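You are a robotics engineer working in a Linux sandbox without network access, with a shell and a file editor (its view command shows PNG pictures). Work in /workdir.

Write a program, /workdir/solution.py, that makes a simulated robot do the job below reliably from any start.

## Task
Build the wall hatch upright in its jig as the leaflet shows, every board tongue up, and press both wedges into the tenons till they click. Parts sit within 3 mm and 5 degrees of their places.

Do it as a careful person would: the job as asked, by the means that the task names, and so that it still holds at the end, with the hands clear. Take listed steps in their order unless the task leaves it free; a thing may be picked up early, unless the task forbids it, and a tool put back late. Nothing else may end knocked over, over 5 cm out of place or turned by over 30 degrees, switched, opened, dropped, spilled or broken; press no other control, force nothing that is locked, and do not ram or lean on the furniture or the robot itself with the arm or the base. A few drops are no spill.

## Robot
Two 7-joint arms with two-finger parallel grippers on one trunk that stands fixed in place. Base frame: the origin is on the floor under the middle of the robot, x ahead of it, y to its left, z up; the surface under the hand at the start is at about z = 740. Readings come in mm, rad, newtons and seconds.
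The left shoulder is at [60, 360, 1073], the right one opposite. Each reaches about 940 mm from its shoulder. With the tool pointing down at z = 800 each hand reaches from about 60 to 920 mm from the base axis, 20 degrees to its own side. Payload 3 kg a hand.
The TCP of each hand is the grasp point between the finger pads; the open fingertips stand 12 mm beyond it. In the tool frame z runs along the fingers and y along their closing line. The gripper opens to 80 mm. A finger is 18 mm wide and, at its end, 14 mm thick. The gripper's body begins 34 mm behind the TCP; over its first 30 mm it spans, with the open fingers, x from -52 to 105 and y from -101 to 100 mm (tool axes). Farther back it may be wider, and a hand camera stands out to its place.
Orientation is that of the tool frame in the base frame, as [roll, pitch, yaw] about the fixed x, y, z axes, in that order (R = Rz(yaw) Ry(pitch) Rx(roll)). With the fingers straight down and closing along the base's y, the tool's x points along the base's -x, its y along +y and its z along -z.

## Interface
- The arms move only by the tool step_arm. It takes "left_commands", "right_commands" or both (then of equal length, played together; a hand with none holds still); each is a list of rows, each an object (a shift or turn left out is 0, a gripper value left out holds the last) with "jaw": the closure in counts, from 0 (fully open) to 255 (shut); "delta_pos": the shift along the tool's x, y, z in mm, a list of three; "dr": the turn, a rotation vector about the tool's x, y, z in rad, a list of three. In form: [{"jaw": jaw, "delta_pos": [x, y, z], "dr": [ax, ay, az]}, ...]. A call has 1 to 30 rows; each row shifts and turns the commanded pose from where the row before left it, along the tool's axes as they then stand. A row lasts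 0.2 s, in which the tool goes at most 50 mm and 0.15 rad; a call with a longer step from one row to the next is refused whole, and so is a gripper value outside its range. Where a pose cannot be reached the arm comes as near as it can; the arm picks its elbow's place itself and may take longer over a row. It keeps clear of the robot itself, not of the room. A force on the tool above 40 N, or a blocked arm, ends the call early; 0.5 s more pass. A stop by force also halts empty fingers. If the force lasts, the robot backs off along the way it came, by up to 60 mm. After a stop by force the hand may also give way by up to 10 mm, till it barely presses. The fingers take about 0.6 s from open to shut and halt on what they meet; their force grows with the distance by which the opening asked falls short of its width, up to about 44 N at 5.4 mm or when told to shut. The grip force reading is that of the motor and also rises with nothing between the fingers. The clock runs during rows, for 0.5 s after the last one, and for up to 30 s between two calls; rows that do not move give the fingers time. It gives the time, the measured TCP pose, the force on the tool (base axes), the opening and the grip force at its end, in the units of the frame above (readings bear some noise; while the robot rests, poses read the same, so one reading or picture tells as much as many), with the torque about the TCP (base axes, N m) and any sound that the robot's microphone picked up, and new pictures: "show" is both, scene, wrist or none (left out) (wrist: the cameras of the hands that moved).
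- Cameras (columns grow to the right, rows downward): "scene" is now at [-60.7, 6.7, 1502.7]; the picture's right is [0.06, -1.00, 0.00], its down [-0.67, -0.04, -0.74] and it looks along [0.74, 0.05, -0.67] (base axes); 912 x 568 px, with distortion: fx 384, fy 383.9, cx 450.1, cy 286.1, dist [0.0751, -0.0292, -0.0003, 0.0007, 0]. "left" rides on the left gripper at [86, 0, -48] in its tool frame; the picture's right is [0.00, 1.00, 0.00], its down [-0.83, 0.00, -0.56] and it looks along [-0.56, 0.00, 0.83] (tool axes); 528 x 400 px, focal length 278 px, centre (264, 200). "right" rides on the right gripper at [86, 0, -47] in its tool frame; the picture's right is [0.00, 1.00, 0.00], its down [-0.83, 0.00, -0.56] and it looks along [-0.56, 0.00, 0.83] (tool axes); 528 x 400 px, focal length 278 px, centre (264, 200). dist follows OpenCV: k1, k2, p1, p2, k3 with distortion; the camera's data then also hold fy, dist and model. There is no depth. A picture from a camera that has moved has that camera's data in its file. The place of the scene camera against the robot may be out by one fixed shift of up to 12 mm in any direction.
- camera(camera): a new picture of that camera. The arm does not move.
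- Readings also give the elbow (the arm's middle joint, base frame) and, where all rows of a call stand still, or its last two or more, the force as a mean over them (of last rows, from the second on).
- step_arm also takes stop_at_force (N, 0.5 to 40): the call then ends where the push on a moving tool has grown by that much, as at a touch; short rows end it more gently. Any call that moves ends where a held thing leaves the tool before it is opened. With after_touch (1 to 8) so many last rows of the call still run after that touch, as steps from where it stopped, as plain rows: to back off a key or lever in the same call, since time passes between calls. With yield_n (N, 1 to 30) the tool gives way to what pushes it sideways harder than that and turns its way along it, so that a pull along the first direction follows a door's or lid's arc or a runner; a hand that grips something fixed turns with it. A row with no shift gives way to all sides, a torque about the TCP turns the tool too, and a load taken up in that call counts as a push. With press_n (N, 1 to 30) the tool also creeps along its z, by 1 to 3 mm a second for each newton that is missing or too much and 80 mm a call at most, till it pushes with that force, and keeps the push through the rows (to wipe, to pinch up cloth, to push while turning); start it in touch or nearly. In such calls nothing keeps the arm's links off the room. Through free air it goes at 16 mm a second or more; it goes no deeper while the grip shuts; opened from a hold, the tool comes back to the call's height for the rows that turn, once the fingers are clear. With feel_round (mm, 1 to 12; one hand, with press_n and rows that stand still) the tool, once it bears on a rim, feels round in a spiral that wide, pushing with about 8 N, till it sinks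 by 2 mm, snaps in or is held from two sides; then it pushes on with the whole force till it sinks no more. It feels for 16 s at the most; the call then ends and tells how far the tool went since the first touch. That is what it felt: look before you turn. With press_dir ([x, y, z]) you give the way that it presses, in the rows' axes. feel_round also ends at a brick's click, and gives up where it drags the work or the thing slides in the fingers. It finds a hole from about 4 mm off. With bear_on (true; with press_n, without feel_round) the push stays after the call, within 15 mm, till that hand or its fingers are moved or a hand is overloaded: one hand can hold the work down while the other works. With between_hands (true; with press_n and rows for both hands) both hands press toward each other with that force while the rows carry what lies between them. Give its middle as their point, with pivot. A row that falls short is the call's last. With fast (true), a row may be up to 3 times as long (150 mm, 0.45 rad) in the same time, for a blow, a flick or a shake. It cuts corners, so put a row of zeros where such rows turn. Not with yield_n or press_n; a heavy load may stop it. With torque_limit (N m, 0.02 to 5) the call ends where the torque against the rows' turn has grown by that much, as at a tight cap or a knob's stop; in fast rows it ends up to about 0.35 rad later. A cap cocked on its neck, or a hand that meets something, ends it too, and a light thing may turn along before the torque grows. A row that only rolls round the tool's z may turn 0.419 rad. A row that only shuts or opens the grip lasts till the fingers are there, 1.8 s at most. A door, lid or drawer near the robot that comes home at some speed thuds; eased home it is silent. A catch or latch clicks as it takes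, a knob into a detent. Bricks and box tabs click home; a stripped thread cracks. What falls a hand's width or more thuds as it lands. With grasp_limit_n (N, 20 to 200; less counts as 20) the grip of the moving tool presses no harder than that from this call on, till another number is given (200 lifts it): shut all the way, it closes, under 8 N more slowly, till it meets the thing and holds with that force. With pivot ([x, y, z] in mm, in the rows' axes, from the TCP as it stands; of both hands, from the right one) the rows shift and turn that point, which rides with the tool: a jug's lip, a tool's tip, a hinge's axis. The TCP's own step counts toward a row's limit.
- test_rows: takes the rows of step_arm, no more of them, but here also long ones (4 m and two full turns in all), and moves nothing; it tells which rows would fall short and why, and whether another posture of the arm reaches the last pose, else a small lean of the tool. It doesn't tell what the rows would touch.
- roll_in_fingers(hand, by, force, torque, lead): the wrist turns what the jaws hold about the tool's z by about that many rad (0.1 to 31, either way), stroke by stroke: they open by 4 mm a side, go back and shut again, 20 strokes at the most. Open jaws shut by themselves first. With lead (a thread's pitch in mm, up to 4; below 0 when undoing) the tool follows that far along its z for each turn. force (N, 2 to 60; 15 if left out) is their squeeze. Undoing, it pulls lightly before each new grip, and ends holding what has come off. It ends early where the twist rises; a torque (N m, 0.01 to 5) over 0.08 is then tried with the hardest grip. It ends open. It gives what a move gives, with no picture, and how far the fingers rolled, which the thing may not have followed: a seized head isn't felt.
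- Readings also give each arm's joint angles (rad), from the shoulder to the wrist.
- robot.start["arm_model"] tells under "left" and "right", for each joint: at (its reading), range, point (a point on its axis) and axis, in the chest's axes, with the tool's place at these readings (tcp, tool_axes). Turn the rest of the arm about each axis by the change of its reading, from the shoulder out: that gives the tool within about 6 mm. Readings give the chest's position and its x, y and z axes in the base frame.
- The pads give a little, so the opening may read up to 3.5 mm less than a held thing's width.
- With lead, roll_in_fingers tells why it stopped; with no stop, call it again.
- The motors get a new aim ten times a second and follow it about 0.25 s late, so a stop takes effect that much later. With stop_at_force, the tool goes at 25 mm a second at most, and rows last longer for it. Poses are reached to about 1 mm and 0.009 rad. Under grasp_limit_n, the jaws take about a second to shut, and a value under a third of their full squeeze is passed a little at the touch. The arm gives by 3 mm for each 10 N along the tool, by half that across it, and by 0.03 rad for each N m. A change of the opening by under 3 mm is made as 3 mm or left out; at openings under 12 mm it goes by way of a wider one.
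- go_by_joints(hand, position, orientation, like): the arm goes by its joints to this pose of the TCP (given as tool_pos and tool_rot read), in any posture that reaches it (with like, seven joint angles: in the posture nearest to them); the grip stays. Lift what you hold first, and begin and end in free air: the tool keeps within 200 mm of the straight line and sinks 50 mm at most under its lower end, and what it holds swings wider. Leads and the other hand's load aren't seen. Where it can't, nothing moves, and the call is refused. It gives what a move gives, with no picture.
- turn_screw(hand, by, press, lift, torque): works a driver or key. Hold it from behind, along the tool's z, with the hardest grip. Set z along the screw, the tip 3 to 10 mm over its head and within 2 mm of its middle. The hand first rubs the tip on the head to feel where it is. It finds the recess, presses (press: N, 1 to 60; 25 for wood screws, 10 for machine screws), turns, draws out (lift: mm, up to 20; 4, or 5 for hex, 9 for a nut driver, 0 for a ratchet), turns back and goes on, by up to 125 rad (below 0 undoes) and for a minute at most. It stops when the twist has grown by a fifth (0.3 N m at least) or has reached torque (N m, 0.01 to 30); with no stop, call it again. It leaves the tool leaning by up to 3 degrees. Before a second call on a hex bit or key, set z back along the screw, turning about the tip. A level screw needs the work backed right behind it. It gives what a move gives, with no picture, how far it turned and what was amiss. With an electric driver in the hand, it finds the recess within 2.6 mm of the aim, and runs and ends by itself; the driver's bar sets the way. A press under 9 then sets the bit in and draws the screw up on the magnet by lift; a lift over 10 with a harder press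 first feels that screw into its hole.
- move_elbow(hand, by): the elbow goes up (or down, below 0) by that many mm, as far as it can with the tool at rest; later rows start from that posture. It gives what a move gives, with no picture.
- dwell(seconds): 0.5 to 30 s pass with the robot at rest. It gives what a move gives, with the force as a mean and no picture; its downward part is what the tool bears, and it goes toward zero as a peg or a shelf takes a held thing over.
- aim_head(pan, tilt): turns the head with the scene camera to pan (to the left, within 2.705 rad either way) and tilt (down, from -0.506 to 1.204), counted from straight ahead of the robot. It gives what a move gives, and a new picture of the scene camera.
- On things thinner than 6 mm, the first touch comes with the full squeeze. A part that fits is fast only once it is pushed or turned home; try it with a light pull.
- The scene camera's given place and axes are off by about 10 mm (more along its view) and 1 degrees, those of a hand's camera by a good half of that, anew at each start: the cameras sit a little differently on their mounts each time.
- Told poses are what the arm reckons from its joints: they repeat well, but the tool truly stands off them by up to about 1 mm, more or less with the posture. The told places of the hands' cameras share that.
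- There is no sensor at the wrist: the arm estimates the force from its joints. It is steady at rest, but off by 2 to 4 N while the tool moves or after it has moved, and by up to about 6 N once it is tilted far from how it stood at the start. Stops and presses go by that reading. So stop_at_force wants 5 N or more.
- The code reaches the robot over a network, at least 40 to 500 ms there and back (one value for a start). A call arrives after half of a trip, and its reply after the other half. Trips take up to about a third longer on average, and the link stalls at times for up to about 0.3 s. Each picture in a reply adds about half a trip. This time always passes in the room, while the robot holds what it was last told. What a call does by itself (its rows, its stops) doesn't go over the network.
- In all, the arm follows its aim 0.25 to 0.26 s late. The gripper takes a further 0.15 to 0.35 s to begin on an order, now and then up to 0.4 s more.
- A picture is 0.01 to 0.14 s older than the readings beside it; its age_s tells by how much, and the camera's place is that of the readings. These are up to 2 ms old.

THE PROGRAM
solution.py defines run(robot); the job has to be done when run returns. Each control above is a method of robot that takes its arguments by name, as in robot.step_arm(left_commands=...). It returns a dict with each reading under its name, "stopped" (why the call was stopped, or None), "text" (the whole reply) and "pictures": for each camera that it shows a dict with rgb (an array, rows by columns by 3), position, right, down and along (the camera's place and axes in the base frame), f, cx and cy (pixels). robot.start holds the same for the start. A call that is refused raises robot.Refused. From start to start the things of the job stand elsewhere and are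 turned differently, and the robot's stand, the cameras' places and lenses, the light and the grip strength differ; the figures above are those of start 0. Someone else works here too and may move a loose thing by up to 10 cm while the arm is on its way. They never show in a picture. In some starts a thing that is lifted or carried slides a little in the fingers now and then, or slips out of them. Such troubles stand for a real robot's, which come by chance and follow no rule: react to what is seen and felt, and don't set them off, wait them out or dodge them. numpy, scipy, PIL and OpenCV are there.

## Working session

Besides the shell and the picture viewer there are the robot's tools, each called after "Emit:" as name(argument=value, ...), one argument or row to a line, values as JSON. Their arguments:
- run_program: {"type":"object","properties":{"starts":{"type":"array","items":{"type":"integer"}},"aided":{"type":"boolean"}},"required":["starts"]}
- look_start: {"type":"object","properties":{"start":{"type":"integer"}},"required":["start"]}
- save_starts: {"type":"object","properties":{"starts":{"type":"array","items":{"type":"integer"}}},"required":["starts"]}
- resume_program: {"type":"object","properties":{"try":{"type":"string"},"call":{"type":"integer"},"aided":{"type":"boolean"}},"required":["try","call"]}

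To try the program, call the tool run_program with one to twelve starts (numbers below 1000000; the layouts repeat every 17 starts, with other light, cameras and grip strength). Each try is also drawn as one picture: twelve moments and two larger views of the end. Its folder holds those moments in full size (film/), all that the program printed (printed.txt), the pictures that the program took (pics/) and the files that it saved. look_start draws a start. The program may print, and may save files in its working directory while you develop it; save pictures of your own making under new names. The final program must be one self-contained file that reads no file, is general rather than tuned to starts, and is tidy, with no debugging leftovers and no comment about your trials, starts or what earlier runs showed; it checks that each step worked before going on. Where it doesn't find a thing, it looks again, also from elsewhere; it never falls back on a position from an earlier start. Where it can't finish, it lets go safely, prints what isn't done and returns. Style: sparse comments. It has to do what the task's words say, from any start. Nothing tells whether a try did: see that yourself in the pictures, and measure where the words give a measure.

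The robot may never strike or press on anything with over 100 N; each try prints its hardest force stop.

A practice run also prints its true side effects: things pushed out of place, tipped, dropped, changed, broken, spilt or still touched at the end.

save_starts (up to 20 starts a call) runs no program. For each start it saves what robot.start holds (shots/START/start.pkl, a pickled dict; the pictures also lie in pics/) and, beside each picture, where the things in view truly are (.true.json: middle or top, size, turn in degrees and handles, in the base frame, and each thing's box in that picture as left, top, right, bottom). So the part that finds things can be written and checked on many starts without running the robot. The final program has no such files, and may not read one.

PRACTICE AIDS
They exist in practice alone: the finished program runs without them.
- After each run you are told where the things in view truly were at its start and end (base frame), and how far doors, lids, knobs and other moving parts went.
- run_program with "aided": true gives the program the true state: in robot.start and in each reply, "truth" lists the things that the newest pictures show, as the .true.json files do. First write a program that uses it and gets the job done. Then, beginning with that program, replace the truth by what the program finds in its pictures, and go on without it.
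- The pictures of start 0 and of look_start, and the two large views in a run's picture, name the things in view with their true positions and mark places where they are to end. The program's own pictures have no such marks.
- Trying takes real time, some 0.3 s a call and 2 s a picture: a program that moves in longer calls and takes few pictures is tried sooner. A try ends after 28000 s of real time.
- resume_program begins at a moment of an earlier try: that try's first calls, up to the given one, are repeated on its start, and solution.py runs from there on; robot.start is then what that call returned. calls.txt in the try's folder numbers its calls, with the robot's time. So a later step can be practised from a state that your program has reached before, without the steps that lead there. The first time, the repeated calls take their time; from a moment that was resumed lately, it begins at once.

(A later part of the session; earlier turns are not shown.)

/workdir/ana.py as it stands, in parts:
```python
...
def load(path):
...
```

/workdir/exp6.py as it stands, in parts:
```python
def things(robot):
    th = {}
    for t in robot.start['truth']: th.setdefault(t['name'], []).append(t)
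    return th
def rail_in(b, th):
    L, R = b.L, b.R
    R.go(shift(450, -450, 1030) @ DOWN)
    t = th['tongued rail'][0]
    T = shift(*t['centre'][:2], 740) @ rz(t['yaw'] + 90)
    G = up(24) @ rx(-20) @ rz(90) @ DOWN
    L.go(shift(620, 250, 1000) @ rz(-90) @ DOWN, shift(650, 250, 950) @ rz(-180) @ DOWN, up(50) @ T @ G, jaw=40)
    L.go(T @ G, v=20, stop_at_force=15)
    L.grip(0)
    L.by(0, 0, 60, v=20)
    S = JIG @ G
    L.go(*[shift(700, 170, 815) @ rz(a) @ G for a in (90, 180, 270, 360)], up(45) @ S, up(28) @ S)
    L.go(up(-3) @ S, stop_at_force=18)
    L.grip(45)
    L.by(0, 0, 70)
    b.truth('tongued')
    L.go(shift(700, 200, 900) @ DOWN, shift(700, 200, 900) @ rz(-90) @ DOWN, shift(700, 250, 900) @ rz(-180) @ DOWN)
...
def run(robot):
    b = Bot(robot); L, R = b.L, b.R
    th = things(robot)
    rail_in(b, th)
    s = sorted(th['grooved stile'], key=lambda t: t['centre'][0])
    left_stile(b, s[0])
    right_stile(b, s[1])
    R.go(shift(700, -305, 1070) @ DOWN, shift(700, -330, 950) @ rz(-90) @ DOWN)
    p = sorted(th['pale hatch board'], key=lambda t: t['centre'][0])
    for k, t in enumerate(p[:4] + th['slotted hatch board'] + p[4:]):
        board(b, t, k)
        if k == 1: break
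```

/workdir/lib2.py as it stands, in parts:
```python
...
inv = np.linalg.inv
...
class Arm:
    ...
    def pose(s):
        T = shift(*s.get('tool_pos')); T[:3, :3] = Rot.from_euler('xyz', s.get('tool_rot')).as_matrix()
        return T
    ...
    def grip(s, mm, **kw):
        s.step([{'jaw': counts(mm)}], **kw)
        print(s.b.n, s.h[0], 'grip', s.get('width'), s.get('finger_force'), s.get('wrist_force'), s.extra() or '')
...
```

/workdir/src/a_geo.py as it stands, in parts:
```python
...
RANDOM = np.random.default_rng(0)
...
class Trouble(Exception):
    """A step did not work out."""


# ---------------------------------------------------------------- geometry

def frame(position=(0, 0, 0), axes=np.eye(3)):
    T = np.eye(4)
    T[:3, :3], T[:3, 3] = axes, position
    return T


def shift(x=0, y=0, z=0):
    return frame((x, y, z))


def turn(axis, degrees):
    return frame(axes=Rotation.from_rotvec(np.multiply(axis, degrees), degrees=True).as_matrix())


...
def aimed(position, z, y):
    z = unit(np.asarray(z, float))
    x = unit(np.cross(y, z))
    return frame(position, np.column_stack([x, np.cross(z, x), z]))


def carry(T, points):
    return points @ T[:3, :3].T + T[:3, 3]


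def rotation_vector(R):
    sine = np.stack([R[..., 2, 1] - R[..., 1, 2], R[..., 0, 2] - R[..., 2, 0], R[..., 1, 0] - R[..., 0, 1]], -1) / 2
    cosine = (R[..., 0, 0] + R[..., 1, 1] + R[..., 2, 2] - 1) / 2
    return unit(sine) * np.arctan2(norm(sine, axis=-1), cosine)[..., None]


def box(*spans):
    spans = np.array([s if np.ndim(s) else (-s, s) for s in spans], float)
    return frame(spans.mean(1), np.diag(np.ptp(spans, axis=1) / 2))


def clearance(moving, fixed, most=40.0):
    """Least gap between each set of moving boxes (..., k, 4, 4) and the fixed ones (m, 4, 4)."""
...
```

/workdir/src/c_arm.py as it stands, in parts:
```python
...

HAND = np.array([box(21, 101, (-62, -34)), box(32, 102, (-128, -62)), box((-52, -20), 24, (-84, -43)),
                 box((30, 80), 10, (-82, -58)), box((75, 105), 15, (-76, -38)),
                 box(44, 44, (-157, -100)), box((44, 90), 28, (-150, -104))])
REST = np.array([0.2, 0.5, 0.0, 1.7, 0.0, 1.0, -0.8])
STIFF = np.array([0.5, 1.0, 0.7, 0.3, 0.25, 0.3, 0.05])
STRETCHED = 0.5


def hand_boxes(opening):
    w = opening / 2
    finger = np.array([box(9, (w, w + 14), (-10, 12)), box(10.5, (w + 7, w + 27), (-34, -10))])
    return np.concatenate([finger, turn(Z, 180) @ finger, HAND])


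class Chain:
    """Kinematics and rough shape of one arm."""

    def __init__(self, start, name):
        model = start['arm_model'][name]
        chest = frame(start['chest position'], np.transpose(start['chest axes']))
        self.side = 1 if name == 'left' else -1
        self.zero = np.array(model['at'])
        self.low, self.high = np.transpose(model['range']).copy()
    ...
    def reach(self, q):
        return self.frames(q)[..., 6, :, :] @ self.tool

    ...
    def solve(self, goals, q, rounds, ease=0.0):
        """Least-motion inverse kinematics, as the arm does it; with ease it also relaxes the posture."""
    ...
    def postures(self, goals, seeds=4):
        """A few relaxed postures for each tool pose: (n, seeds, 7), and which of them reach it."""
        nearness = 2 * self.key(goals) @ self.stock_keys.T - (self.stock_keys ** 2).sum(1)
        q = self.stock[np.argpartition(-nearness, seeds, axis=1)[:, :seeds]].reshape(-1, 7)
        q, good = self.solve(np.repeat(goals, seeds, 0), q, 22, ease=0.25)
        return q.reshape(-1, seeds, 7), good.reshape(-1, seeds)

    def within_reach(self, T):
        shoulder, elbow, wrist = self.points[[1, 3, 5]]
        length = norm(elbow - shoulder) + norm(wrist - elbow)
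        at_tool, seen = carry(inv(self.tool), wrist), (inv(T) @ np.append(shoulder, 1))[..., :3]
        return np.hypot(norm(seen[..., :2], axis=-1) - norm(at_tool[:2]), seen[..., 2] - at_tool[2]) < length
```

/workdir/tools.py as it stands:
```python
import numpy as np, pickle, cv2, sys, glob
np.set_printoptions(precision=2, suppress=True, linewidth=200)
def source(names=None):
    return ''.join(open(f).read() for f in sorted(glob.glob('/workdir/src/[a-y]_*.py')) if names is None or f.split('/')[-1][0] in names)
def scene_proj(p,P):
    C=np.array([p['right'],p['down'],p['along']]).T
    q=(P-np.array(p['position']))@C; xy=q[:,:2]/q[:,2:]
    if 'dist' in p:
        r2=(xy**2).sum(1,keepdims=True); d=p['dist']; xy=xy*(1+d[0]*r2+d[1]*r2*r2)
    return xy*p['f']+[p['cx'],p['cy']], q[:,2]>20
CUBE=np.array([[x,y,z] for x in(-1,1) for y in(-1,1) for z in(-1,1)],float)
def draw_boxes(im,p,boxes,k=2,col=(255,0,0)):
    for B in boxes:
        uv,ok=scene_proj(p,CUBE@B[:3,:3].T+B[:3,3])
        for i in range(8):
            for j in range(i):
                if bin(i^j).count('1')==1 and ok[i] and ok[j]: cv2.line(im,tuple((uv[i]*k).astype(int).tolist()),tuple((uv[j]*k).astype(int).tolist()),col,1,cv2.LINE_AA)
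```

View /workdir/v/a.png

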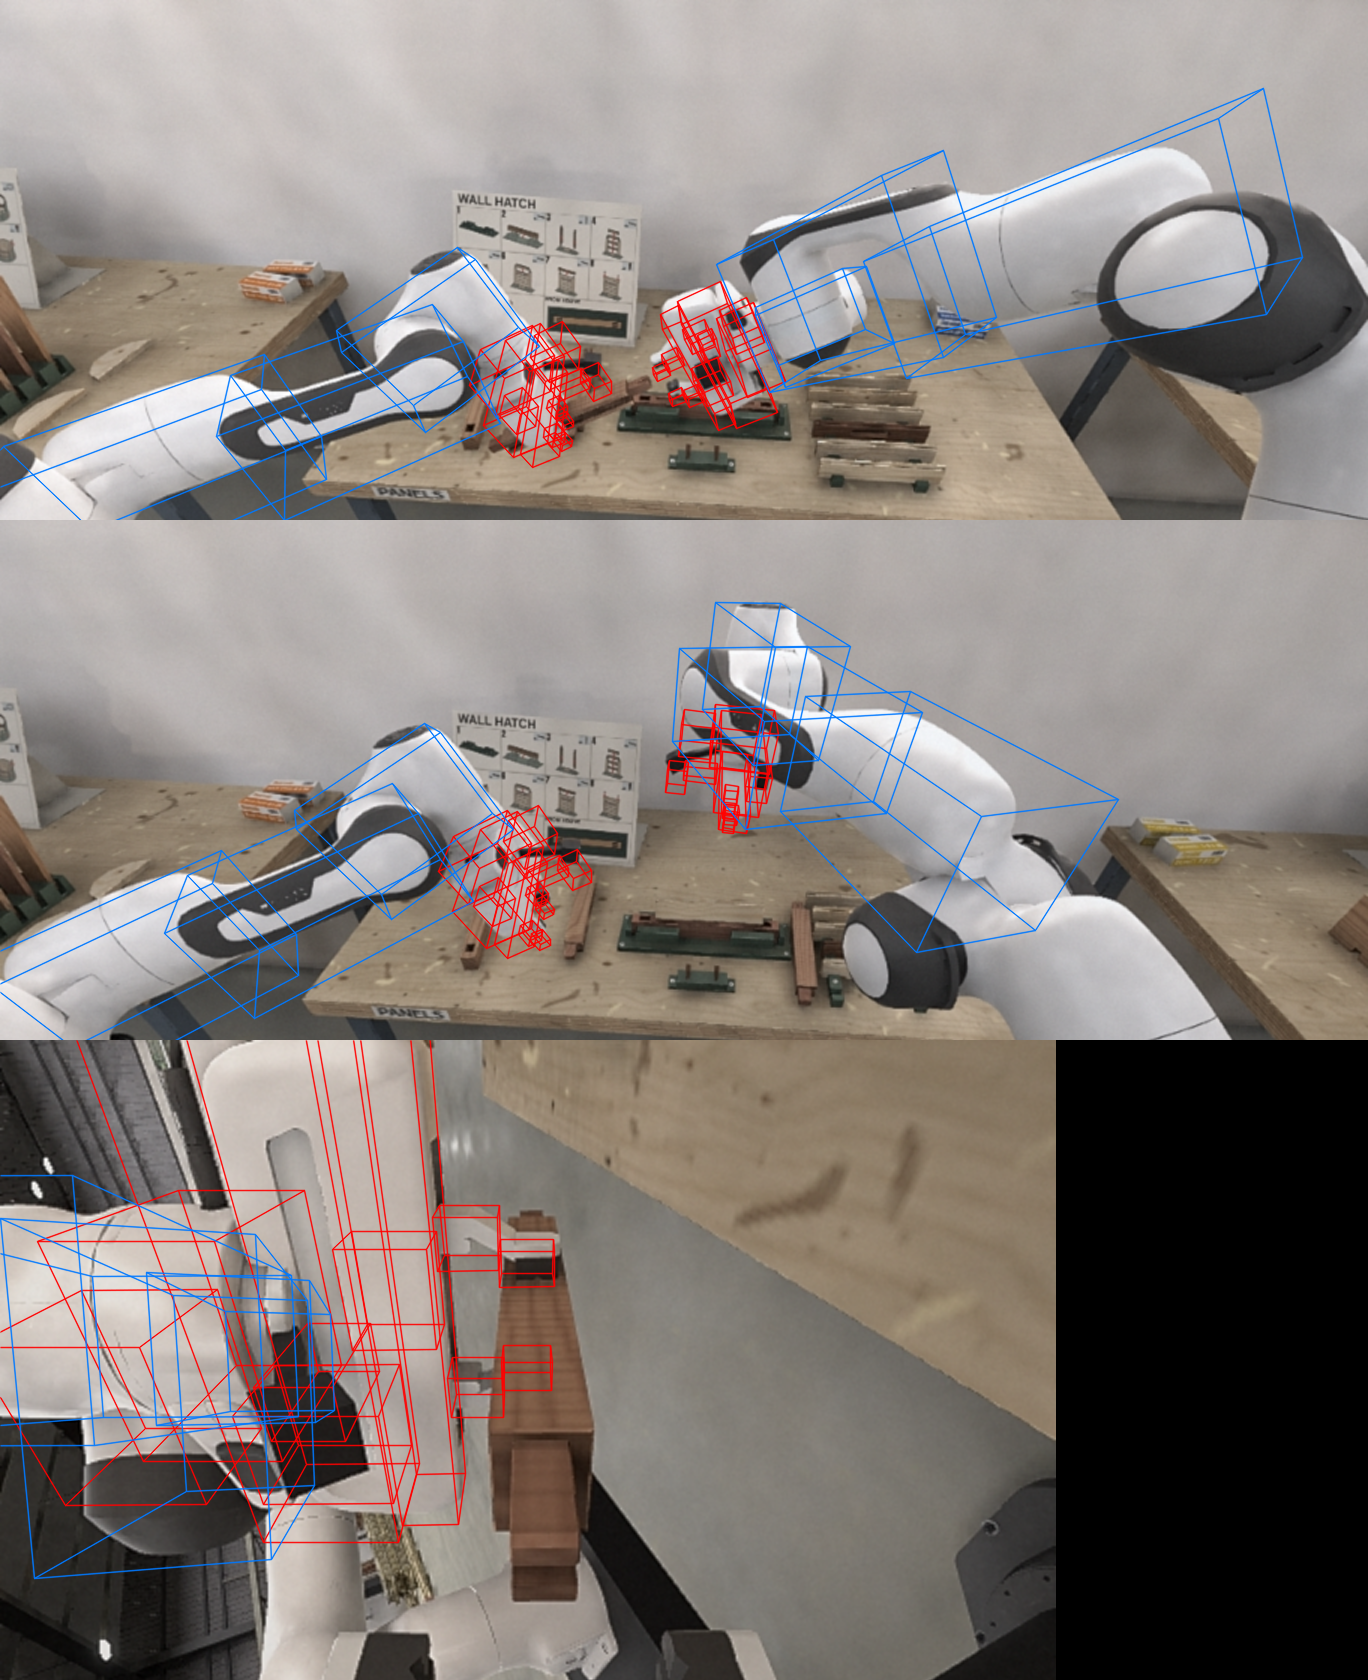

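```bash
cd /workdir/src && python3 - <<'E'
s=open('c_arm.py').read()
a=s.index('HAND = '); b=s.index('class Chain')
hand='''HAND = np.array([box(21, 101, (-62, -34)), box(32, 102, (-128, -62)), box((-52, -20), 24, (-84, -43)),
                 box((30, 80), 10, (-84, -58)), box((74, 105), 15, (-78, -38)),
                 box(44, 44, (-157, -100)), box((44, 90), 28, (-150, -104))])
FINGER = np.array([box(9, (0, 14), (-10, 12)), shift(0, 15, -19) @ turn(X, 40) @ box(10, 5, 12),
                   box(10.5, (10, 27), (-34, -23))])


def hand_boxes(opening):
    finger = shift(0, opening / 2) @ FINGER
    return np.concatenate([finger, turn(Z, 180) @ finger, HAND])


'''
s=s[:a]+'''REST = np.array([0.2, 0.5, 0.0, 1.7, 0.0, 1.0, -0.8])
STIFF = np.array([0.5, 1.0, 0.7, 0.3, 0.25, 0.3, 0.05])
STRETCHED = 0.52


'''+s[b:]
open('c_arm.py','w').write(s)
open('b_parts.py','w').write('''
# ---------------------------------------------------------------- shapes

'''+hand+'''def block(*spans, bevel=0.0, on=None):
    """A convex solid as rows of (normal, offset). The bevel goes on the edges of the faces named in on."""
    B = box(*spans)
    faces = [np.append(s * n, -s * n @ B[:3, 3] - B[i, i]) for i, n in enumerate((X, Y, Z)) for s in (-1, 1)]
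    pairs = [(a, b) for a, b in itertools.combinations(faces, 2) if bevel and a[:3] @ b[:3] == 0]
    return np.array(faces + [(a + b + [0, 0, 0, bevel]) / 2 ** 0.5 for a, b in pairs
                             if on is None or max((a + b)[:3] @ np.transpose(on)) > 0])


def taper(x, y, z, bottom, top):
    """A block that narrows across y, from the width top to the width bottom."""
    slope = (top - bottom) / 2 / (z[1] - z[0])
    flanks = [np.array([0, s, -slope, slope * z[0] - bottom / 2 - s * y]) / np.hypot(1, slope) for s in (-1, 1)]
    return np.vstack([block(x, 1, z)[[0, 1, 4, 5]], flanks])


class Kind:
    """What one sort of thing looks like, the room it takes and where it can be gripped."""

    def __init__(self, name, hull, solids=(), cuts=(), flips=(0, 180)):
        self.name, self.hull, self.solids, self.cuts = name, np.array(hull), solids, cuts
        self.flips = [turn(Z, a) for a in flips]
        self.middle = self.hull[0, :3, 3]
        self.grips, self.widths, self.costs = np.zeros((0, 4, 4)), np.zeros(0), np.zeros(0)

    def add_grips(self, face, approach, closing, width, depths, leans, spots=(0,), cost=0.0):
        """Grips from one face: at spots along it, leaning about the closing line, camera to either side."""
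        along = np.cross(approach, closing)
        rows = list(itertools.product(enumerate(depths), both(leans), both(spots), (1, -1)))
        grips = np.array([aimed(face + along * spot + approach * depth, approach, closing * side) @ turn(Y, lean)
                          for (_, depth), lean, spot, side in rows])
        costs = np.array([cost + 0.5 * rank + abs(lean) / 100 + (spot / 70) ** 2 for (rank, _), lean, spot, _ in rows])
        free = clearance(grips[:, None] @ HAND, self.hull) > 3.5
        self.grips = np.concatenate([self.grips, grips[free]])
        self.widths = np.append(self.widths, [width] * free.sum())
        self.costs = np.append(self.costs, costs[free])


def both(values):
    return sorted({s * v for v in values for s in (1, -1)})


RAIL_HEIGHT, BOARD_HEIGHT, TONGUE, STILE_BODY = 34, 36, 5.5, 217
MORTISE_Y, TENON_Y, FOOT, HEAD = 116, -4, 30, 34


def make_rail(name, tongued):
    tongue = (1.75, 94, (RAIL_HEIGHT, RAIL_HEIGHT + TONGUE))
    body = (13, 140, (0, RAIL_HEIGHT))
    cuts = [block(7.4, (y - 10.4, y + 10.4), (-1, 35)) for y in (MORTISE_Y, -MORTISE_Y)]
    if tongued:
        kind = Kind(name, [box(*body), box(*tongue)], [block(*body), block(*tongue)], cuts)
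    else:
        kind = Kind(name, [box(*body)], [block(*body)], cuts + [block(2.5, 106, (-1, 6))])
    leans, spots, height = (0, 10, 20, 30), (0, 25, 50, 80), RAIL_HEIGHT + TONGUE * tongued
    kind.add_grips(Z * RAIL_HEIGHT, -Z, X, 26, (11, 4), leans, spots)
    kind.add_grips(Z * 0, Z, X, 26, (11,), leans, spots)
    for s in (X, -X):
        kind.add_grips(s * 13 + Z * height / 2, -s, Z, height, (9.5,), leans, spots)
    return kind


def make_stile():
    body, tenon = (13, 17, (0, STILE_BODY)), (7, (TENON_Y - 10, TENON_Y + 10), (-FOOT, STILE_BODY + HEAD))
    top = STILE_BODY + HEAD
    kind = Kind('stile', [box(*body), box(*tenon)], [block(*body), block(*tenon, bevel=2, on=(Z, -Z))],
                [block(6.7, (9, 18), (-1, STILE_BODY + 1)), taper(8, TENON_Y, (top - 20, top + 1), 2, 7.2)], (0,))
    leans, spots = (0, 10, 20, 35), (0, 25, 50)
    for s in (X, -X):
        kind.add_grips(s * 13 + kind.middle, -s, Y, 34, (10.5, 4), leans, spots)
    for s in (Y, -Y):
        kind.add_grips(s * 17 + kind.middle, -s, X, 26, (14,), leans, spots)
    kind.add_grips(Y * TENON_Y + Z * top, -Z, X, 14, (18,), (0, 10), cost=0.5)
    return kind


def make_board(name, slotted):
    body, tongue = (6, 102, (0, BOARD_HEIGHT)), (1.75, 102, (BOARD_HEIGHT, BOARD_HEIGHT + TONGUE))
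    kind = Kind(name, [box(*body), box(*tongue)], [block(*body, bevel=1.5), block(*tongue)], [block(2.5, 103, (-1, 6))])
    height = BOARD_HEIGHT + TONGUE
    spots = (0, 6, 12, 18, 25, 40)
    kind.add_grips(Z * BOARD_HEIGHT, -Z, X, 12, (9,), (0, 10, 15, 20), spots)
    kind.add_grips(Z * BOARD_HEIGHT, -Z, X, 12, (18,), (0, 5, 10), spots, cost=0.2)
    kind.add_grips(Z * BOARD_HEIGHT, -Z, X, 12, (9,), (0, 20), (80,))
    kind.add_grips(Z * 0, Z, X, 12, (12,), (0, 20), (0, 40, 80))
    for s in (X, -X):
        kind.add_grips(s * 6 + Z * height / 2, -s, Z, height, (-1.5, -4), (0, 20), (0, 40, 65, 88))
    return kind


def make_wedge():
    kind = Kind('wedge', [box(6.5, 4, (0, 38))], [taper(6.5, 0, (0, 38), 2, 8)])
    kind.add_grips(Z * 38, -Z, X, 13, (0,), (0, 10, 20))
    return kind


def make_jig():
    walls = [(x, y, (0, 24)) for x in ((13.5, 31.5), (-31.5, -13.5)) for y in ((50, 130), (-130, -50))]
    stops = [(19, y, (0, 17)) for y in ((141, 153), (-153, -141))]
    plate = (49, 163.5, (-12, 0))
    return Kind('jig', [box(*plate)] + [box(*b) for b in walls + stops],
                [block(*plate)] + [block(*b, bevel=2, on=(Z,)) for b in walls + stops])


JIG, STILE, WEDGE = make_jig(), make_stile(), make_wedge()
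TONGUED_RAIL, GROOVED_RAIL = make_rail('tongued rail', True), make_rail('grooved rail', False)
PALE_BOARD, SLOTTED_BOARD = make_board('pale board', False), make_board('slotted board', True)


class Thing:
    def __init__(self, kind, pose):
        self.kind, self.pose = kind, pose

    @property
    def boxes(self):
        return self.pose @ self.kind.hull

    @property
    def middle(self):
        return carry(self.pose, self.kind.middle)

''')
E
cat >> c_arm.py <<'E'

class Arm(Chain):
    """One arm's state and its plain moves."""

    def __init__(self, robot, name):
        super().__init__(robot.start, name)
        self.robot, self.name = robot, name
        self.load = self.grip = self.other = None
        self.read(robot.start)
        self.aim = self.pose
        picture = robot.start['pictures'][name]
        self.mount = inv(self.pose) @ aimed(picture['position'], picture['along'], picture['down'])

    def read(self, reply):
        position, angles, joints, self.width = (reply[f'{self.name}_{key}']
                                                for key in ('tool_pos', 'tool_rot', 'joint angles', 'width'))
        self.q, self.pose = np.array(joints), frame(position, Rotation.from_euler('xyz', angles).as_matrix())
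        if self.load:
            self.load.pose = self.pose @ inv(self.grip)

    def hold(self, thing):
        self.load, self.grip = thing, inv(thing.pose) @ self.pose

    @property
    def on_tool(self):
        hand = hand_boxes(self.width)
        return np.concatenate([hand, inv(self.grip) @ self.load.kind.hull]) if self.load else hand

    @property
    def body(self):
        return self.boxes(self.q, hand_boxes(self.width), self.pose)

    def call(self, control, aim, **arguments):
        try:
            self.reply = reply = control(**arguments)
        except self.robot.Refused as refusal:
            raise Trouble(f'a move of the {self.name} arm was refused: {refusal}') from None
        self.read(reply)
        self.other.read(reply)
        arrived = not reply['stopped'] and not any('out of reach' in key for key in reply)
        self.aim = aim if arrived else self.pose
        for arm in (self, self.other):
            if arm.load and arm.width < 2:
                lost, arm.load = arm.load, None
                raise Lost(lost)
        return arrived

    def slide(self, *poses, stride=25, **options):
        """Straight moves of the tool; tells whether it arrived."""
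        rows = []
        for A, B in itertools.pairwise([self.aim, *poses]):
            way, spin = B[:3, 3] - A[:3, 3], rotation_vector(A[:3, :3].T @ B[:3, :3])
            n = int(1 + max(norm(way) / stride, norm(spin) / 0.1))
            for i in range(n):
                axes = A[:3, :3] @ Rotation.from_rotvec(spin * i / n).as_matrix()
                rows.append({'delta_pos': (way @ axes / n).tolist(), 'dr': (spin / n).tolist()})
        return self.call(self.robot.step_arm, poses[-1], **{f'{self.name}_commands': rows + [{}]}, **options)

    def jaws(self, opening):
        rows = [{'jaw': round(255 * (1 - min(opening, 80) / 80))}]
        self.call(self.robot.step_arm, self.aim, **{f'{self.name}_commands': rows})

    def swing(self, q, pose):
        angles = Rotation.from_matrix(pose[:3, :3]).as_euler('xyz')
        if not self.call(self.robot.go_by_joints, pose, hand=self.name, position=pose[:3, 3].tolist(),
                         orientation=angles.tolist(), like=q.tolist()):
            raise Trouble(f'the {self.name} arm was stopped on its way')

E
python3 - <<'E'
s=open('/workdir/src/a_geo.py').read()
s=s.replace('''    """A step did not work out."""
''','''    """A step did not work out."""


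class Lost(Trouble):
    """A part is not where it was thought to be."""

    def __init__(self, thing):
        super().__init__(f'lost track of a {thing.kind.name}')
        self.thing = thing
''')
open('/workdir/src/a_geo.py','w').write(s)
E
cat > e_plan.py <<'E'

# ---------------------------------------------------------------- planning

BACK = 1025
HOVER, SLACK, HANDOVER_COST = 55, 9, 4.0


def line(A, B, spacing=16):
    """Poses from just after A to B, which differ by a shift."""
    n = int(1 + norm(B[:3, 3] - A[:3, 3]) / spacing)
    return [A + (B - A) * (i + 1) / n for i in range(n)]


def swept(boxes, distance):
    """The tool's boxes, stretched over a move back along its axis."""
    half = abs(boxes[..., :3, :3]).sum(-1) + Z * distance / 2
    result = np.zeros_like(boxes)
    result[..., [0, 1, 2], [0, 1, 2]], result[..., 3] = half, boxes[..., 3] - np.append(Z * distance / 2, 0)
    return result


def hands_for(widths):
    shapes = {w: hand_boxes(w + SLACK) for w in set(widths)}
    return np.array([shapes[w] for w in widths])


def way_out(tools, rise):
    """Where the open hand goes from a placed part: up, or back if it came from the side."""
    result = tools.copy()
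    result[..., :3, 3] += np.where(tools[..., 2, 2, None] < -0.6, Z * rise, -45 * tools[..., :3, 2])
    return result


class Seat:
    """A place in the hatch. The part goes from a staging point to above its place, then down by depth."""

    def __init__(self, name, kind, place, depth, supports, staging=(0, 0, 14), falls=(0,)):
        self.name, self.kind, self.place, self.depth, self.supports = name, kind, place, depth, supports
        self.staging, self.falls = np.array(staging), falls

    def path(self, flip, fall):
        goal = self.place() @ flip
        above = shift(0, 0, self.depth + 4) @ goal
        staging = shift(*self.staging) @ above
        return np.array([staging] + line(staging, above) + line(above, shift(0, 0, fall) @ goal))


class Planner:
    """Finds grips, postures and free ways among the things on the bench."""

    def __init__(self, robot):
        self.arms = left, right = Arm(robot, 'left'), Arm(robot, 'right')
        left.other, right.other = right, left
        self.things, self.fixtures = [], []
        self.table, self.front = 740.0, 600.0

    def obstacles(self, *but):
        bench = [box((self.front - 80, 1300), 900, (self.table - 700, self.table)),
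                 box((BACK, 1300), 900, (self.table, self.table + 270)), box((BACK + 130, 1300), 900, (0, 2000))]
        return np.concatenate([bench + self.fixtures] + [t.boxes for t in self.things if t not in but])

    @staticmethod
    def rate(arm, paths, on_tool, fixed, least=1.0, ample=7.0):
        """Cost and starting posture for each straight tool path (n, m, 4, 4); infinite where it can't be done."""
        costs, starts = np.full(len(paths), np.inf), np.zeros((len(paths), 7))
        on_tool = np.broadcast_to(on_tool, (len(paths), *on_tool.shape[-3:]))
        n = np.nonzero(arm.within_reach(paths).all(1))[0]
        room = np.full(len(paths), ample)
        for step in paths.swapaxes(0, 1)[::-1]:
            if len(n):
                room[n] = np.minimum(room[n], clearance(step[n, None] @ on_tool[n], fixed, ample))
                n = n[room[n] > least]
        if not len(n):
            return costs, starts
        first, good = arm.postures(paths[n, 0])
        n, first = np.repeat(n, good.shape[1])[good.ravel()], first[good]
        q, strain, room = first, arm.strain(first), room[n]
        for step in paths.swapaxes(0, 1):
            if len(n):
                q, good = arm.solve(step[n], q, 4)
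                room = np.minimum(room, clearance(arm.boxes(q, HAND[:0]), fixed, ample))
                strain = np.maximum(strain, arm.strain(q))
                n, first, q, strain, room = (v[good & (room > least)] for v in (n, first, q, strain, room))
        total = strain + (1 - room / ample) + 0.02 * norm(first - arm.q, axis=1)
        order = np.argsort(-total)
        costs[n[order]], starts[n[order]] = total[order], first[order]
        return costs, starts

    def rate_picks(self, arm, part, least):
        tools = part.pose @ part.kind.grips
        n = np.nonzero(tools[:, 2, 2] < -0.55)[0]
        paths = np.stack([shift(0, 0, h) @ tools[n] for h in np.linspace(HOVER, 0, 4)], 1)
        costs, starts = np.full(len(tools), np.inf), np.zeros((len(tools), 7))
        costs[n], starts[n] = self.rate(arm, paths, hands_for(part.kind.widths[n]), self.obstacles(part), least)
        return costs, starts

    def rate_placings(self, arm, part, seat, grips, widths):
        """For each grip the best way to the seat: cost, starting posture and (flip, fall)."""
        ways, results = list(itertools.product(part.kind.flips, seat.falls)), []
        for flip, fall in ways:
            paths = seat.path(flip, fall) @ grips[:, None]
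            if not fall:
                paths = np.concatenate([paths, way_out(paths[:, -1:], 0)], 1)
            costs, starts = self.rate(arm, paths, hands_for(widths), self.obstacles(part))
            results.append((costs + fall / 40, starts))
        costs, starts = (np.array(v) for v in zip(*results))
        best = costs.argmin(0)
        return costs.min(0), starts[best, np.arange(len(grips))], [ways[i] for i in best]

    @staticmethod
    def room_beside(kind, grip, width):
        """Cost of each of a kind's grips for its nearness to a hand that already holds the part."""
        gap = clearance(kind.grips[:, None] @ swept(hands_for(kind.widths), HOVER),
                        grip @ swept(hand_boxes(width + SLACK), HOVER), 25.0)
        return np.where(gap > 6, 1 - gap / 25, np.inf)

    def costs_to_go(self, seats, part):
        """Yields what each grip of each arm costs from there on, allowing one more handover each time."""
        kind = part.kind
        costs = {arm: kind.costs + np.min([self.rate_placings(arm, part, seat, kind.grips, kind.widths)[0]
                                           for seat in seats], 0) for arm in self.arms}
        for _ in range(3):
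            yield costs
            before, costs = costs, dict(costs)
            for arm in self.arms:
                takers = before[arm.other]
                for i in np.argsort(takers + RANDOM.exponential(0.7, len(takers)))[:12]:
                    if np.isfinite(takers[i]):
                        beside = self.room_beside(kind, kind.grips[i], kind.widths[i])
                        costs[arm] = np.minimum(costs[arm], kind.costs + beside + takers[i] + HANDOVER_COST)

    def plan_pick(self, parts, seats):
        """The best of (part, arm, number of the grip, posture above it)."""
        for least in (1.0, -3.0):
            picks = {(part, arm): self.rate_picks(arm, part, least) for part in parts for arm in self.arms}
            for to_go in self.costs_to_go(seats, parts[0]):
                part, arm = min(picks, key=lambda k: (picks[k][0] + to_go[k[1]]).min())
                costs = picks[part, arm][0] + to_go[arm]
                if np.isfinite(costs.min()):
                    return part, arm, costs.argmin(), picks[part, arm][1][costs.argmin()]
        raise Trouble(f'no way to take a {parts[0].kind.name} to its place')

    def plan_handover(self, giver, seats):
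        """The part's pose in the air, the number of the taker's grip, and both arms' postures."""
        part, kind, taker = giver.load, giver.load.kind, giver.other
        beside, fixed = self.room_beside(kind, giver.grip, giver.width), self.obstacles(part)
        poses = np.tile(np.eye(4), (1500, 1, 1))
        poses[:, :3, :3] = Rotation.random(len(poses), RANDOM).as_matrix()
        middles = RANDOM.uniform([self.front + 20, -90, self.table + 130], [self.front + 110, 90, self.table + 300], (len(poses), 3))
        poses[:, :3, 3] = middles - poses[:, :3, :3] @ kind.middle
        poses = poses[clearance(poses[:, None] @ kind.hull, fixed) > 30]
        backs = np.array([shift(0, 0, -d) for d in np.linspace(0, HOVER, 3)])
        poses = poses[(poses @ giver.grip)[:, 2, 2] < 0.2]
        giving, q_giver = self.rate(giver, (poses @ giver.grip)[:, None] @ backs, hand_boxes(giver.width), fixed, 15, 30)
        for to_go in self.costs_to_go(seats, part):
            costs = to_go[taker] + beside
            for i in np.argsort(costs)[:min(6, np.isfinite(costs).sum())]:
                taking, q_taker = self.rate(taker, (poses @ kind.grips[i])[:, None] @ backs[::-1], hand_boxes(60), fixed, 15, 30)
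                total = giving + taking
                for n in np.argsort(total)[:min(10, np.isfinite(total).sum())]:
                    if clearance(taker.boxes(q_taker[n], HAND), giver.boxes(q_giver[n], HAND)) > 25:
                        return poses[n], i, q_giver[n], q_taker[n]
        raise Trouble(f'no way to pass the {kind.name} to the other hand')

    def plan_route(self, arm, goal):
        """Postures from here to the goal, with free straight ways in joint space between them."""
        fixed, on_tool = np.concatenate([self.obstacles(arm.load, arm.other.load if arm.load is None else None), arm.other.body]), arm.on_tool
        if arm.other.load:
            fixed = np.concatenate([fixed, arm.other.load.boxes])

        def room(q):
            gap = clearance(arm.boxes(q, on_tool), fixed, 25.0)
            if arm.load:
                middle = arm.reach(q) @ inv(arm.grip) @ np.append(arm.load.kind.middle, 1)
                gap = np.minimum(gap, middle[:, 0] - self.front + 25)
            return gap

        ends = np.array([arm.q, goal])
        tips, tight = arm.reach(ends)[:, :3, 3], room(ends)

        def free(q):
            away = norm(arm.reach(q)[:, None, :3, 3] - tips, axis=2) + 60 * norm(q[:, None] - ends, axis=2)
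            return room(q) > np.minimum(22, (tight - 1.5 + np.maximum(away - 30, 0) / 8).min(1))

        nodes = ends
        for count in (0, 150, 400, 900):
            blend = np.clip(RANDOM.uniform(-0.2, 1.2, (count, 1)), 0, 1)
            spread = RANDOM.uniform(0.05, 0.3 + count / 2000, (count, 1))
            extra = np.clip(arm.q + blend * (goal - arm.q) + spread * RANDOM.normal(size=(count, 7)), arm.low + 0.1, arm.high - 0.1)
            nodes = np.concatenate([nodes, extra[free(extra)]]) if count else nodes
            lengths = norm((nodes[:, None] - nodes) * [1, 1, 0.7, 0.7, 0.4, 0.4, 0.2], axis=2) + 0.1
            checked = set()
            for _ in range(150):
                total, previous = dijkstra(lengths, indices=1, return_predecessors=True)
                if np.isinf(total[0]):
                    break
                route = [0]
                while route[-1] != 1:
                    route.append(previous[route[-1]])
                for a, b in itertools.pairwise(route):
                    if (a, b) not in checked and not free(np.linspace(nodes[a], nodes[b], int(3 + lengths[a, b] * 50))).all():
                        lengths[a, b] = lengths[b, a] = np.inf
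                        break
                    checked.add((a, b))
                else:
                    return nodes[route]
        return None

E
cd /workdir && cat > t2.py <<'E'
from tools import *
import time, json
t=time.time()
exec(source('abce'))
print('load',time.time()-t,[len(k.grips) for k in (TONGUED_RAIL,GROOVED_RAIL,STILE,PALE_BOARD,WEDGE)])
class Fake:
    class Refused(Exception): pass
LYING = np.array([[0, 0, 1., 0], [0, -1, 0, 0], [1, 0, 0, 0], [0, 0, 0, 1]])
KIND={'tongued rail':TONGUED_RAIL,'grooved rail':GROOVED_RAIL,'grooved stile':STILE,'pale hatch board':PALE_BOARD,'slotted hatch board':SLOTTED_BOARD,'tenon wedge':WEDGE}
def from_truth(t):
    k=KIND[t['name']]; x,y,z=t['centre']
    if k is STILE: return Thing(k,shift(x,y,753)@turn(Z,t['yaw']+90)@LYING@shift(0,0,-110.5))
    return Thing(k,shift(x,y,t['foot_top_z'][0])@turn(Z,t['yaw']+90))
def describe(G): return G[:3,3].round(0),G[:3,2].round(2),G[:3,0].round(1)
for n in map(int,sys.argv[1:]):
    r=Fake(); r.start=pickle.load(open(f'shots/{n}/start.pkl','rb'))
    P=Planner(r); jig=Thing(JIG,shift(785,0,752))
    P.things=[jig]+[from_truth(t) for t in json.load(open(f'shots/{n}/pics/000_scene.true.json'))['things']]
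    loose=P.things[1:]
    J=jig.pose
    steps=[[Seat('r',TONGUED_RAIL,lambda:J,24,[])],[Seat('sl',STILE,lambda:J@shift(0,112,34)@turn(Z,180),30,[])],[Seat('sr',STILE,lambda:J@shift(0,-112,34),30,[])]]
    steps+=[[Seat('b',SLOTTED_BOARD if k==4 else PALE_BOARD,lambda k=k:J@shift(0,0,34+36*k),217-36*k,[],(-40,0,1),(0,20,40))] for k in range(6)]
    steps+=[[Seat('t',GROOVED_RAIL,lambda:J@shift(0,0,251),34,[])]]+[[Seat('w',WEDGE,lambda s=s:J@shift(0,116*s,265),20,[])] for s in(1,-1)]
    def jump(arm,q):
        t=time.time(); route=P.plan_route(arm,q); print('     route',None if route is None else len(route),round(time.time()-t,1),q)
        put(arm,q)
    def put(arm,q):
        arm.q=q; arm.pose=arm.reach(q)
        if arm.load: arm.load.pose=arm.pose@inv(arm.grip)
    def park(arm):
        q,g=arm.postures((shift(520,420*arm.side,1080)@turn(Y,180))[None]); jump(arm,q[0][g[0]][0])
    for seats in steps:
        seat=seats[0]; t=time.time()
        part,arm,i,q=P.plan_pick([p for p in loose if p.kind is seat.kind],seats)
        print(seat.name,arm.name,part.middle,describe(part.kind.grips[i]),round(time.time()-t,1))
        arm.width=part.kind.widths[i]+9; jump(arm,q); arm.width-=9; arm.load=part; arm.grip=part.kind.grips[i]; put(arm,q)
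        while True:
            c,q,w=P.rate_placings(arm,part,seat,arm.grip[None],[arm.width])
            if np.isfinite(c[0]): break
            t=time.time(); H,i,qg,qt=P.plan_handover(arm,seats); print('  handover',H[:3,3],H[:3,2],describe(part.kind.grips[i]),round(time.time()-t,1))
            jump(arm,qg); o=arm.other; o.width=part.kind.widths[i]+9; jump(o,qt); arm.load=None
            put(o,o.solve((H@part.kind.grips[i])[None],qt[None],9)[0][0]); o.width-=9; o.hold(part)
            put(arm,arm.solve((arm.pose@shift(0,0,-55))[None],qg[None],9)[0][0]); park(arm); arm=o
        print('  place',c,w[0][1]); jump(arm,q[0]); arm.load=None; part.pose=seat.place()@w[0][0]; loose.remove(part)
        if part.kind is STILE and arm.pose[2,2]>-.6: put(arm,arm.solve((arm.pose@shift(0,0,-45))[None],arm.q[None],9)[0][0])
        park(arm)
E
python3 t2.py 0
```

```text
load 0.3687708377838135 [302, 318, 258, 398, 10]
r left [807. 203. 757.] (array([ 0., 25., 23.]), array([ 0.  , -0.17, -0.98]), array([ 0. ,  1. , -0.2])) 0.1
     route 2 0.0 [ 0.25  0.83 -0.05  1.54  0.02  0.6   0.12]
  place [0.26] 0
     route 3 0.0 [ 0.35  1.14  0.09  0.95  0.1   0.99 -1.23]
     route 2 0.0 [-0.   -0.26 -0.12  2.33 -0.04  1.07 -0.1 ]
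sl left [784.   276.97 753.  ] (array([  2.,   0., 108.]), array([-1.,  0.,  0.]), array([0., 0., 1.])) 0.3
     route 2 0.0 [ 0.07  0.89  0.05  1.4  -0.06  0.85 -2.98]
  place [0.76] 0
     route 3 0.0 [ 0.54  0.66 -0.15  1.81 -2.61  0.92 -0.25]
     route 3 0.0 [-0.   -0.26 -0.12  2.33 -0.04  1.07 -0.1 ]
sr left [833.   350.03 753.  ] (array([  9.,   0., 108.]), array([-1.,  0.,  0.]), array([ 0.,  0., -1.])) 0.4
     route 2 0.0 [ 0.04  1.05 -0.04  1.08  0.04  1.01 -0.02]
  handover [646.18  24.53 942.11] [-0.18 -0.43  0.88] (array([  0.,  -4., 233.]), array([ 0.,  0., -1.]), array([ 0., -1.,  0.])) 0.6
     route 4 0.4 [ 0.16  0.47  0.22  1.69  1.08  1.23 -2.09]
     route 3 0.0 [ 0.31 -0.08  0.06  1.96  0.43  0.96 -2.64]
     route 2 0.0 [-0.   -0.26 -0.12  2.33 -0.04  1.07 -0.1 ]
  place [0.17] 0
     route 3 0.0 [ 0.31  0.82  0.03  0.85 -0.02  1.47 -1.24]
     route 2 0.0 [ 0.04 -0.26 -0.16  2.33 -0.05  1.07 -0.09]
b right [ 695. -305.  766.] (array([ 0.,  0., 27.]), array([ 0.  , -0.26, -0.97]), array([ 0. , -1. ,  0.3])) 1.1
     route 2 0.0 [ 0.17  0.62 -0.04  1.83 -0.35  0.76 -1.17]
  place [2.96] 40
     route None 2.1 [ 0.48  0.73 -0.08  1.12  0.32  1.2   1.89]
     route 3 0.0 [ 0.04 -0.26 -0.16  2.33 -0.05  1.07 -0.09]
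b right [ 645. -305.  766.] (array([ 0.,  6., 27.]), array([ 0.  , -0.26, -0.97]), array([ 0. , -1. ,  0.3])) 1.1
     route 2 0.0 [ 0.18  0.51 -0.03  2.03 -0.39  0.68 -1.11]
  place [2.01] 20
     route 4 0.2 [ 0.48  0.72 -0.08  1.14  0.31  1.19  1.89]
     route 3 0.0 [ 0.04 -0.26 -0.16  2.33 -0.05  1.07 -0.09]
b right [ 795. -305.  766.] (array([ 0.,  6., 27.]), array([ 0.  , -0.26, -0.97]), array([ 0. , -1. ,  0.3])) 1.0
     route 2 0.0 [ 0.17  0.91 -0.05  1.3  -0.27  0.98 -1.28]
  place [1.1] 0
     route 4 0.5 [ 0.48  0.72 -0.08  1.14  0.31  1.19  1.89]
     route 3 0.0 [ 0.04 -0.26 -0.16  2.33 -0.05  1.07 -0.09]
b right [ 845. -305.  766.] (array([ 0., -6., 27.]), array([ 0.  ,  0.34, -0.94]), array([0. , 0.9, 0.3])) 0.8
     route 2 0.0 [-0.02  1.12  0.02  0.93  0.37  1.12  1.39]
  place [0.51] 0
     route 4 0.3 [ 0.43  0.69 -0.03  1.2   0.38  1.13  1.84]
     route 3 0.0 [ 0.04 -0.26 -0.16  2.33 -0.05  1.07 -0.09]
b right [ 745. -305.  766.] (array([ 0., 12., 27.]), array([ 0.  , -0.34, -0.94]), array([ 0. , -0.9,  0.3])) 0.7
     route 2 0.0 [ 0.21  0.77 -0.06  1.56 -0.39  0.91 -1.14]
  place [0.5] 0
     route None 2.1 [ 0.42  0.68 -0.03  1.22  0.38  1.13  1.83]
     route 3 0.0 [ 0.04 -0.26 -0.16  2.33 -0.05  1.07 -0.09]Traceback (most recent call last):
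  File "/workdir/t2.py", line 34, in <module>
    part,arm,i,q=P.plan_pick([p for p in loose if p.kind is seat.kind],seats)
                 ~~~~~~~~~~~^^^^^^^^^^^^^^^^^^^^^^^^^^^^^^^^^^^^^^^^^^^^^^^^^
  File "<string>", line 535, in plan_pick
Trouble: no way to take a pale board to its place
```

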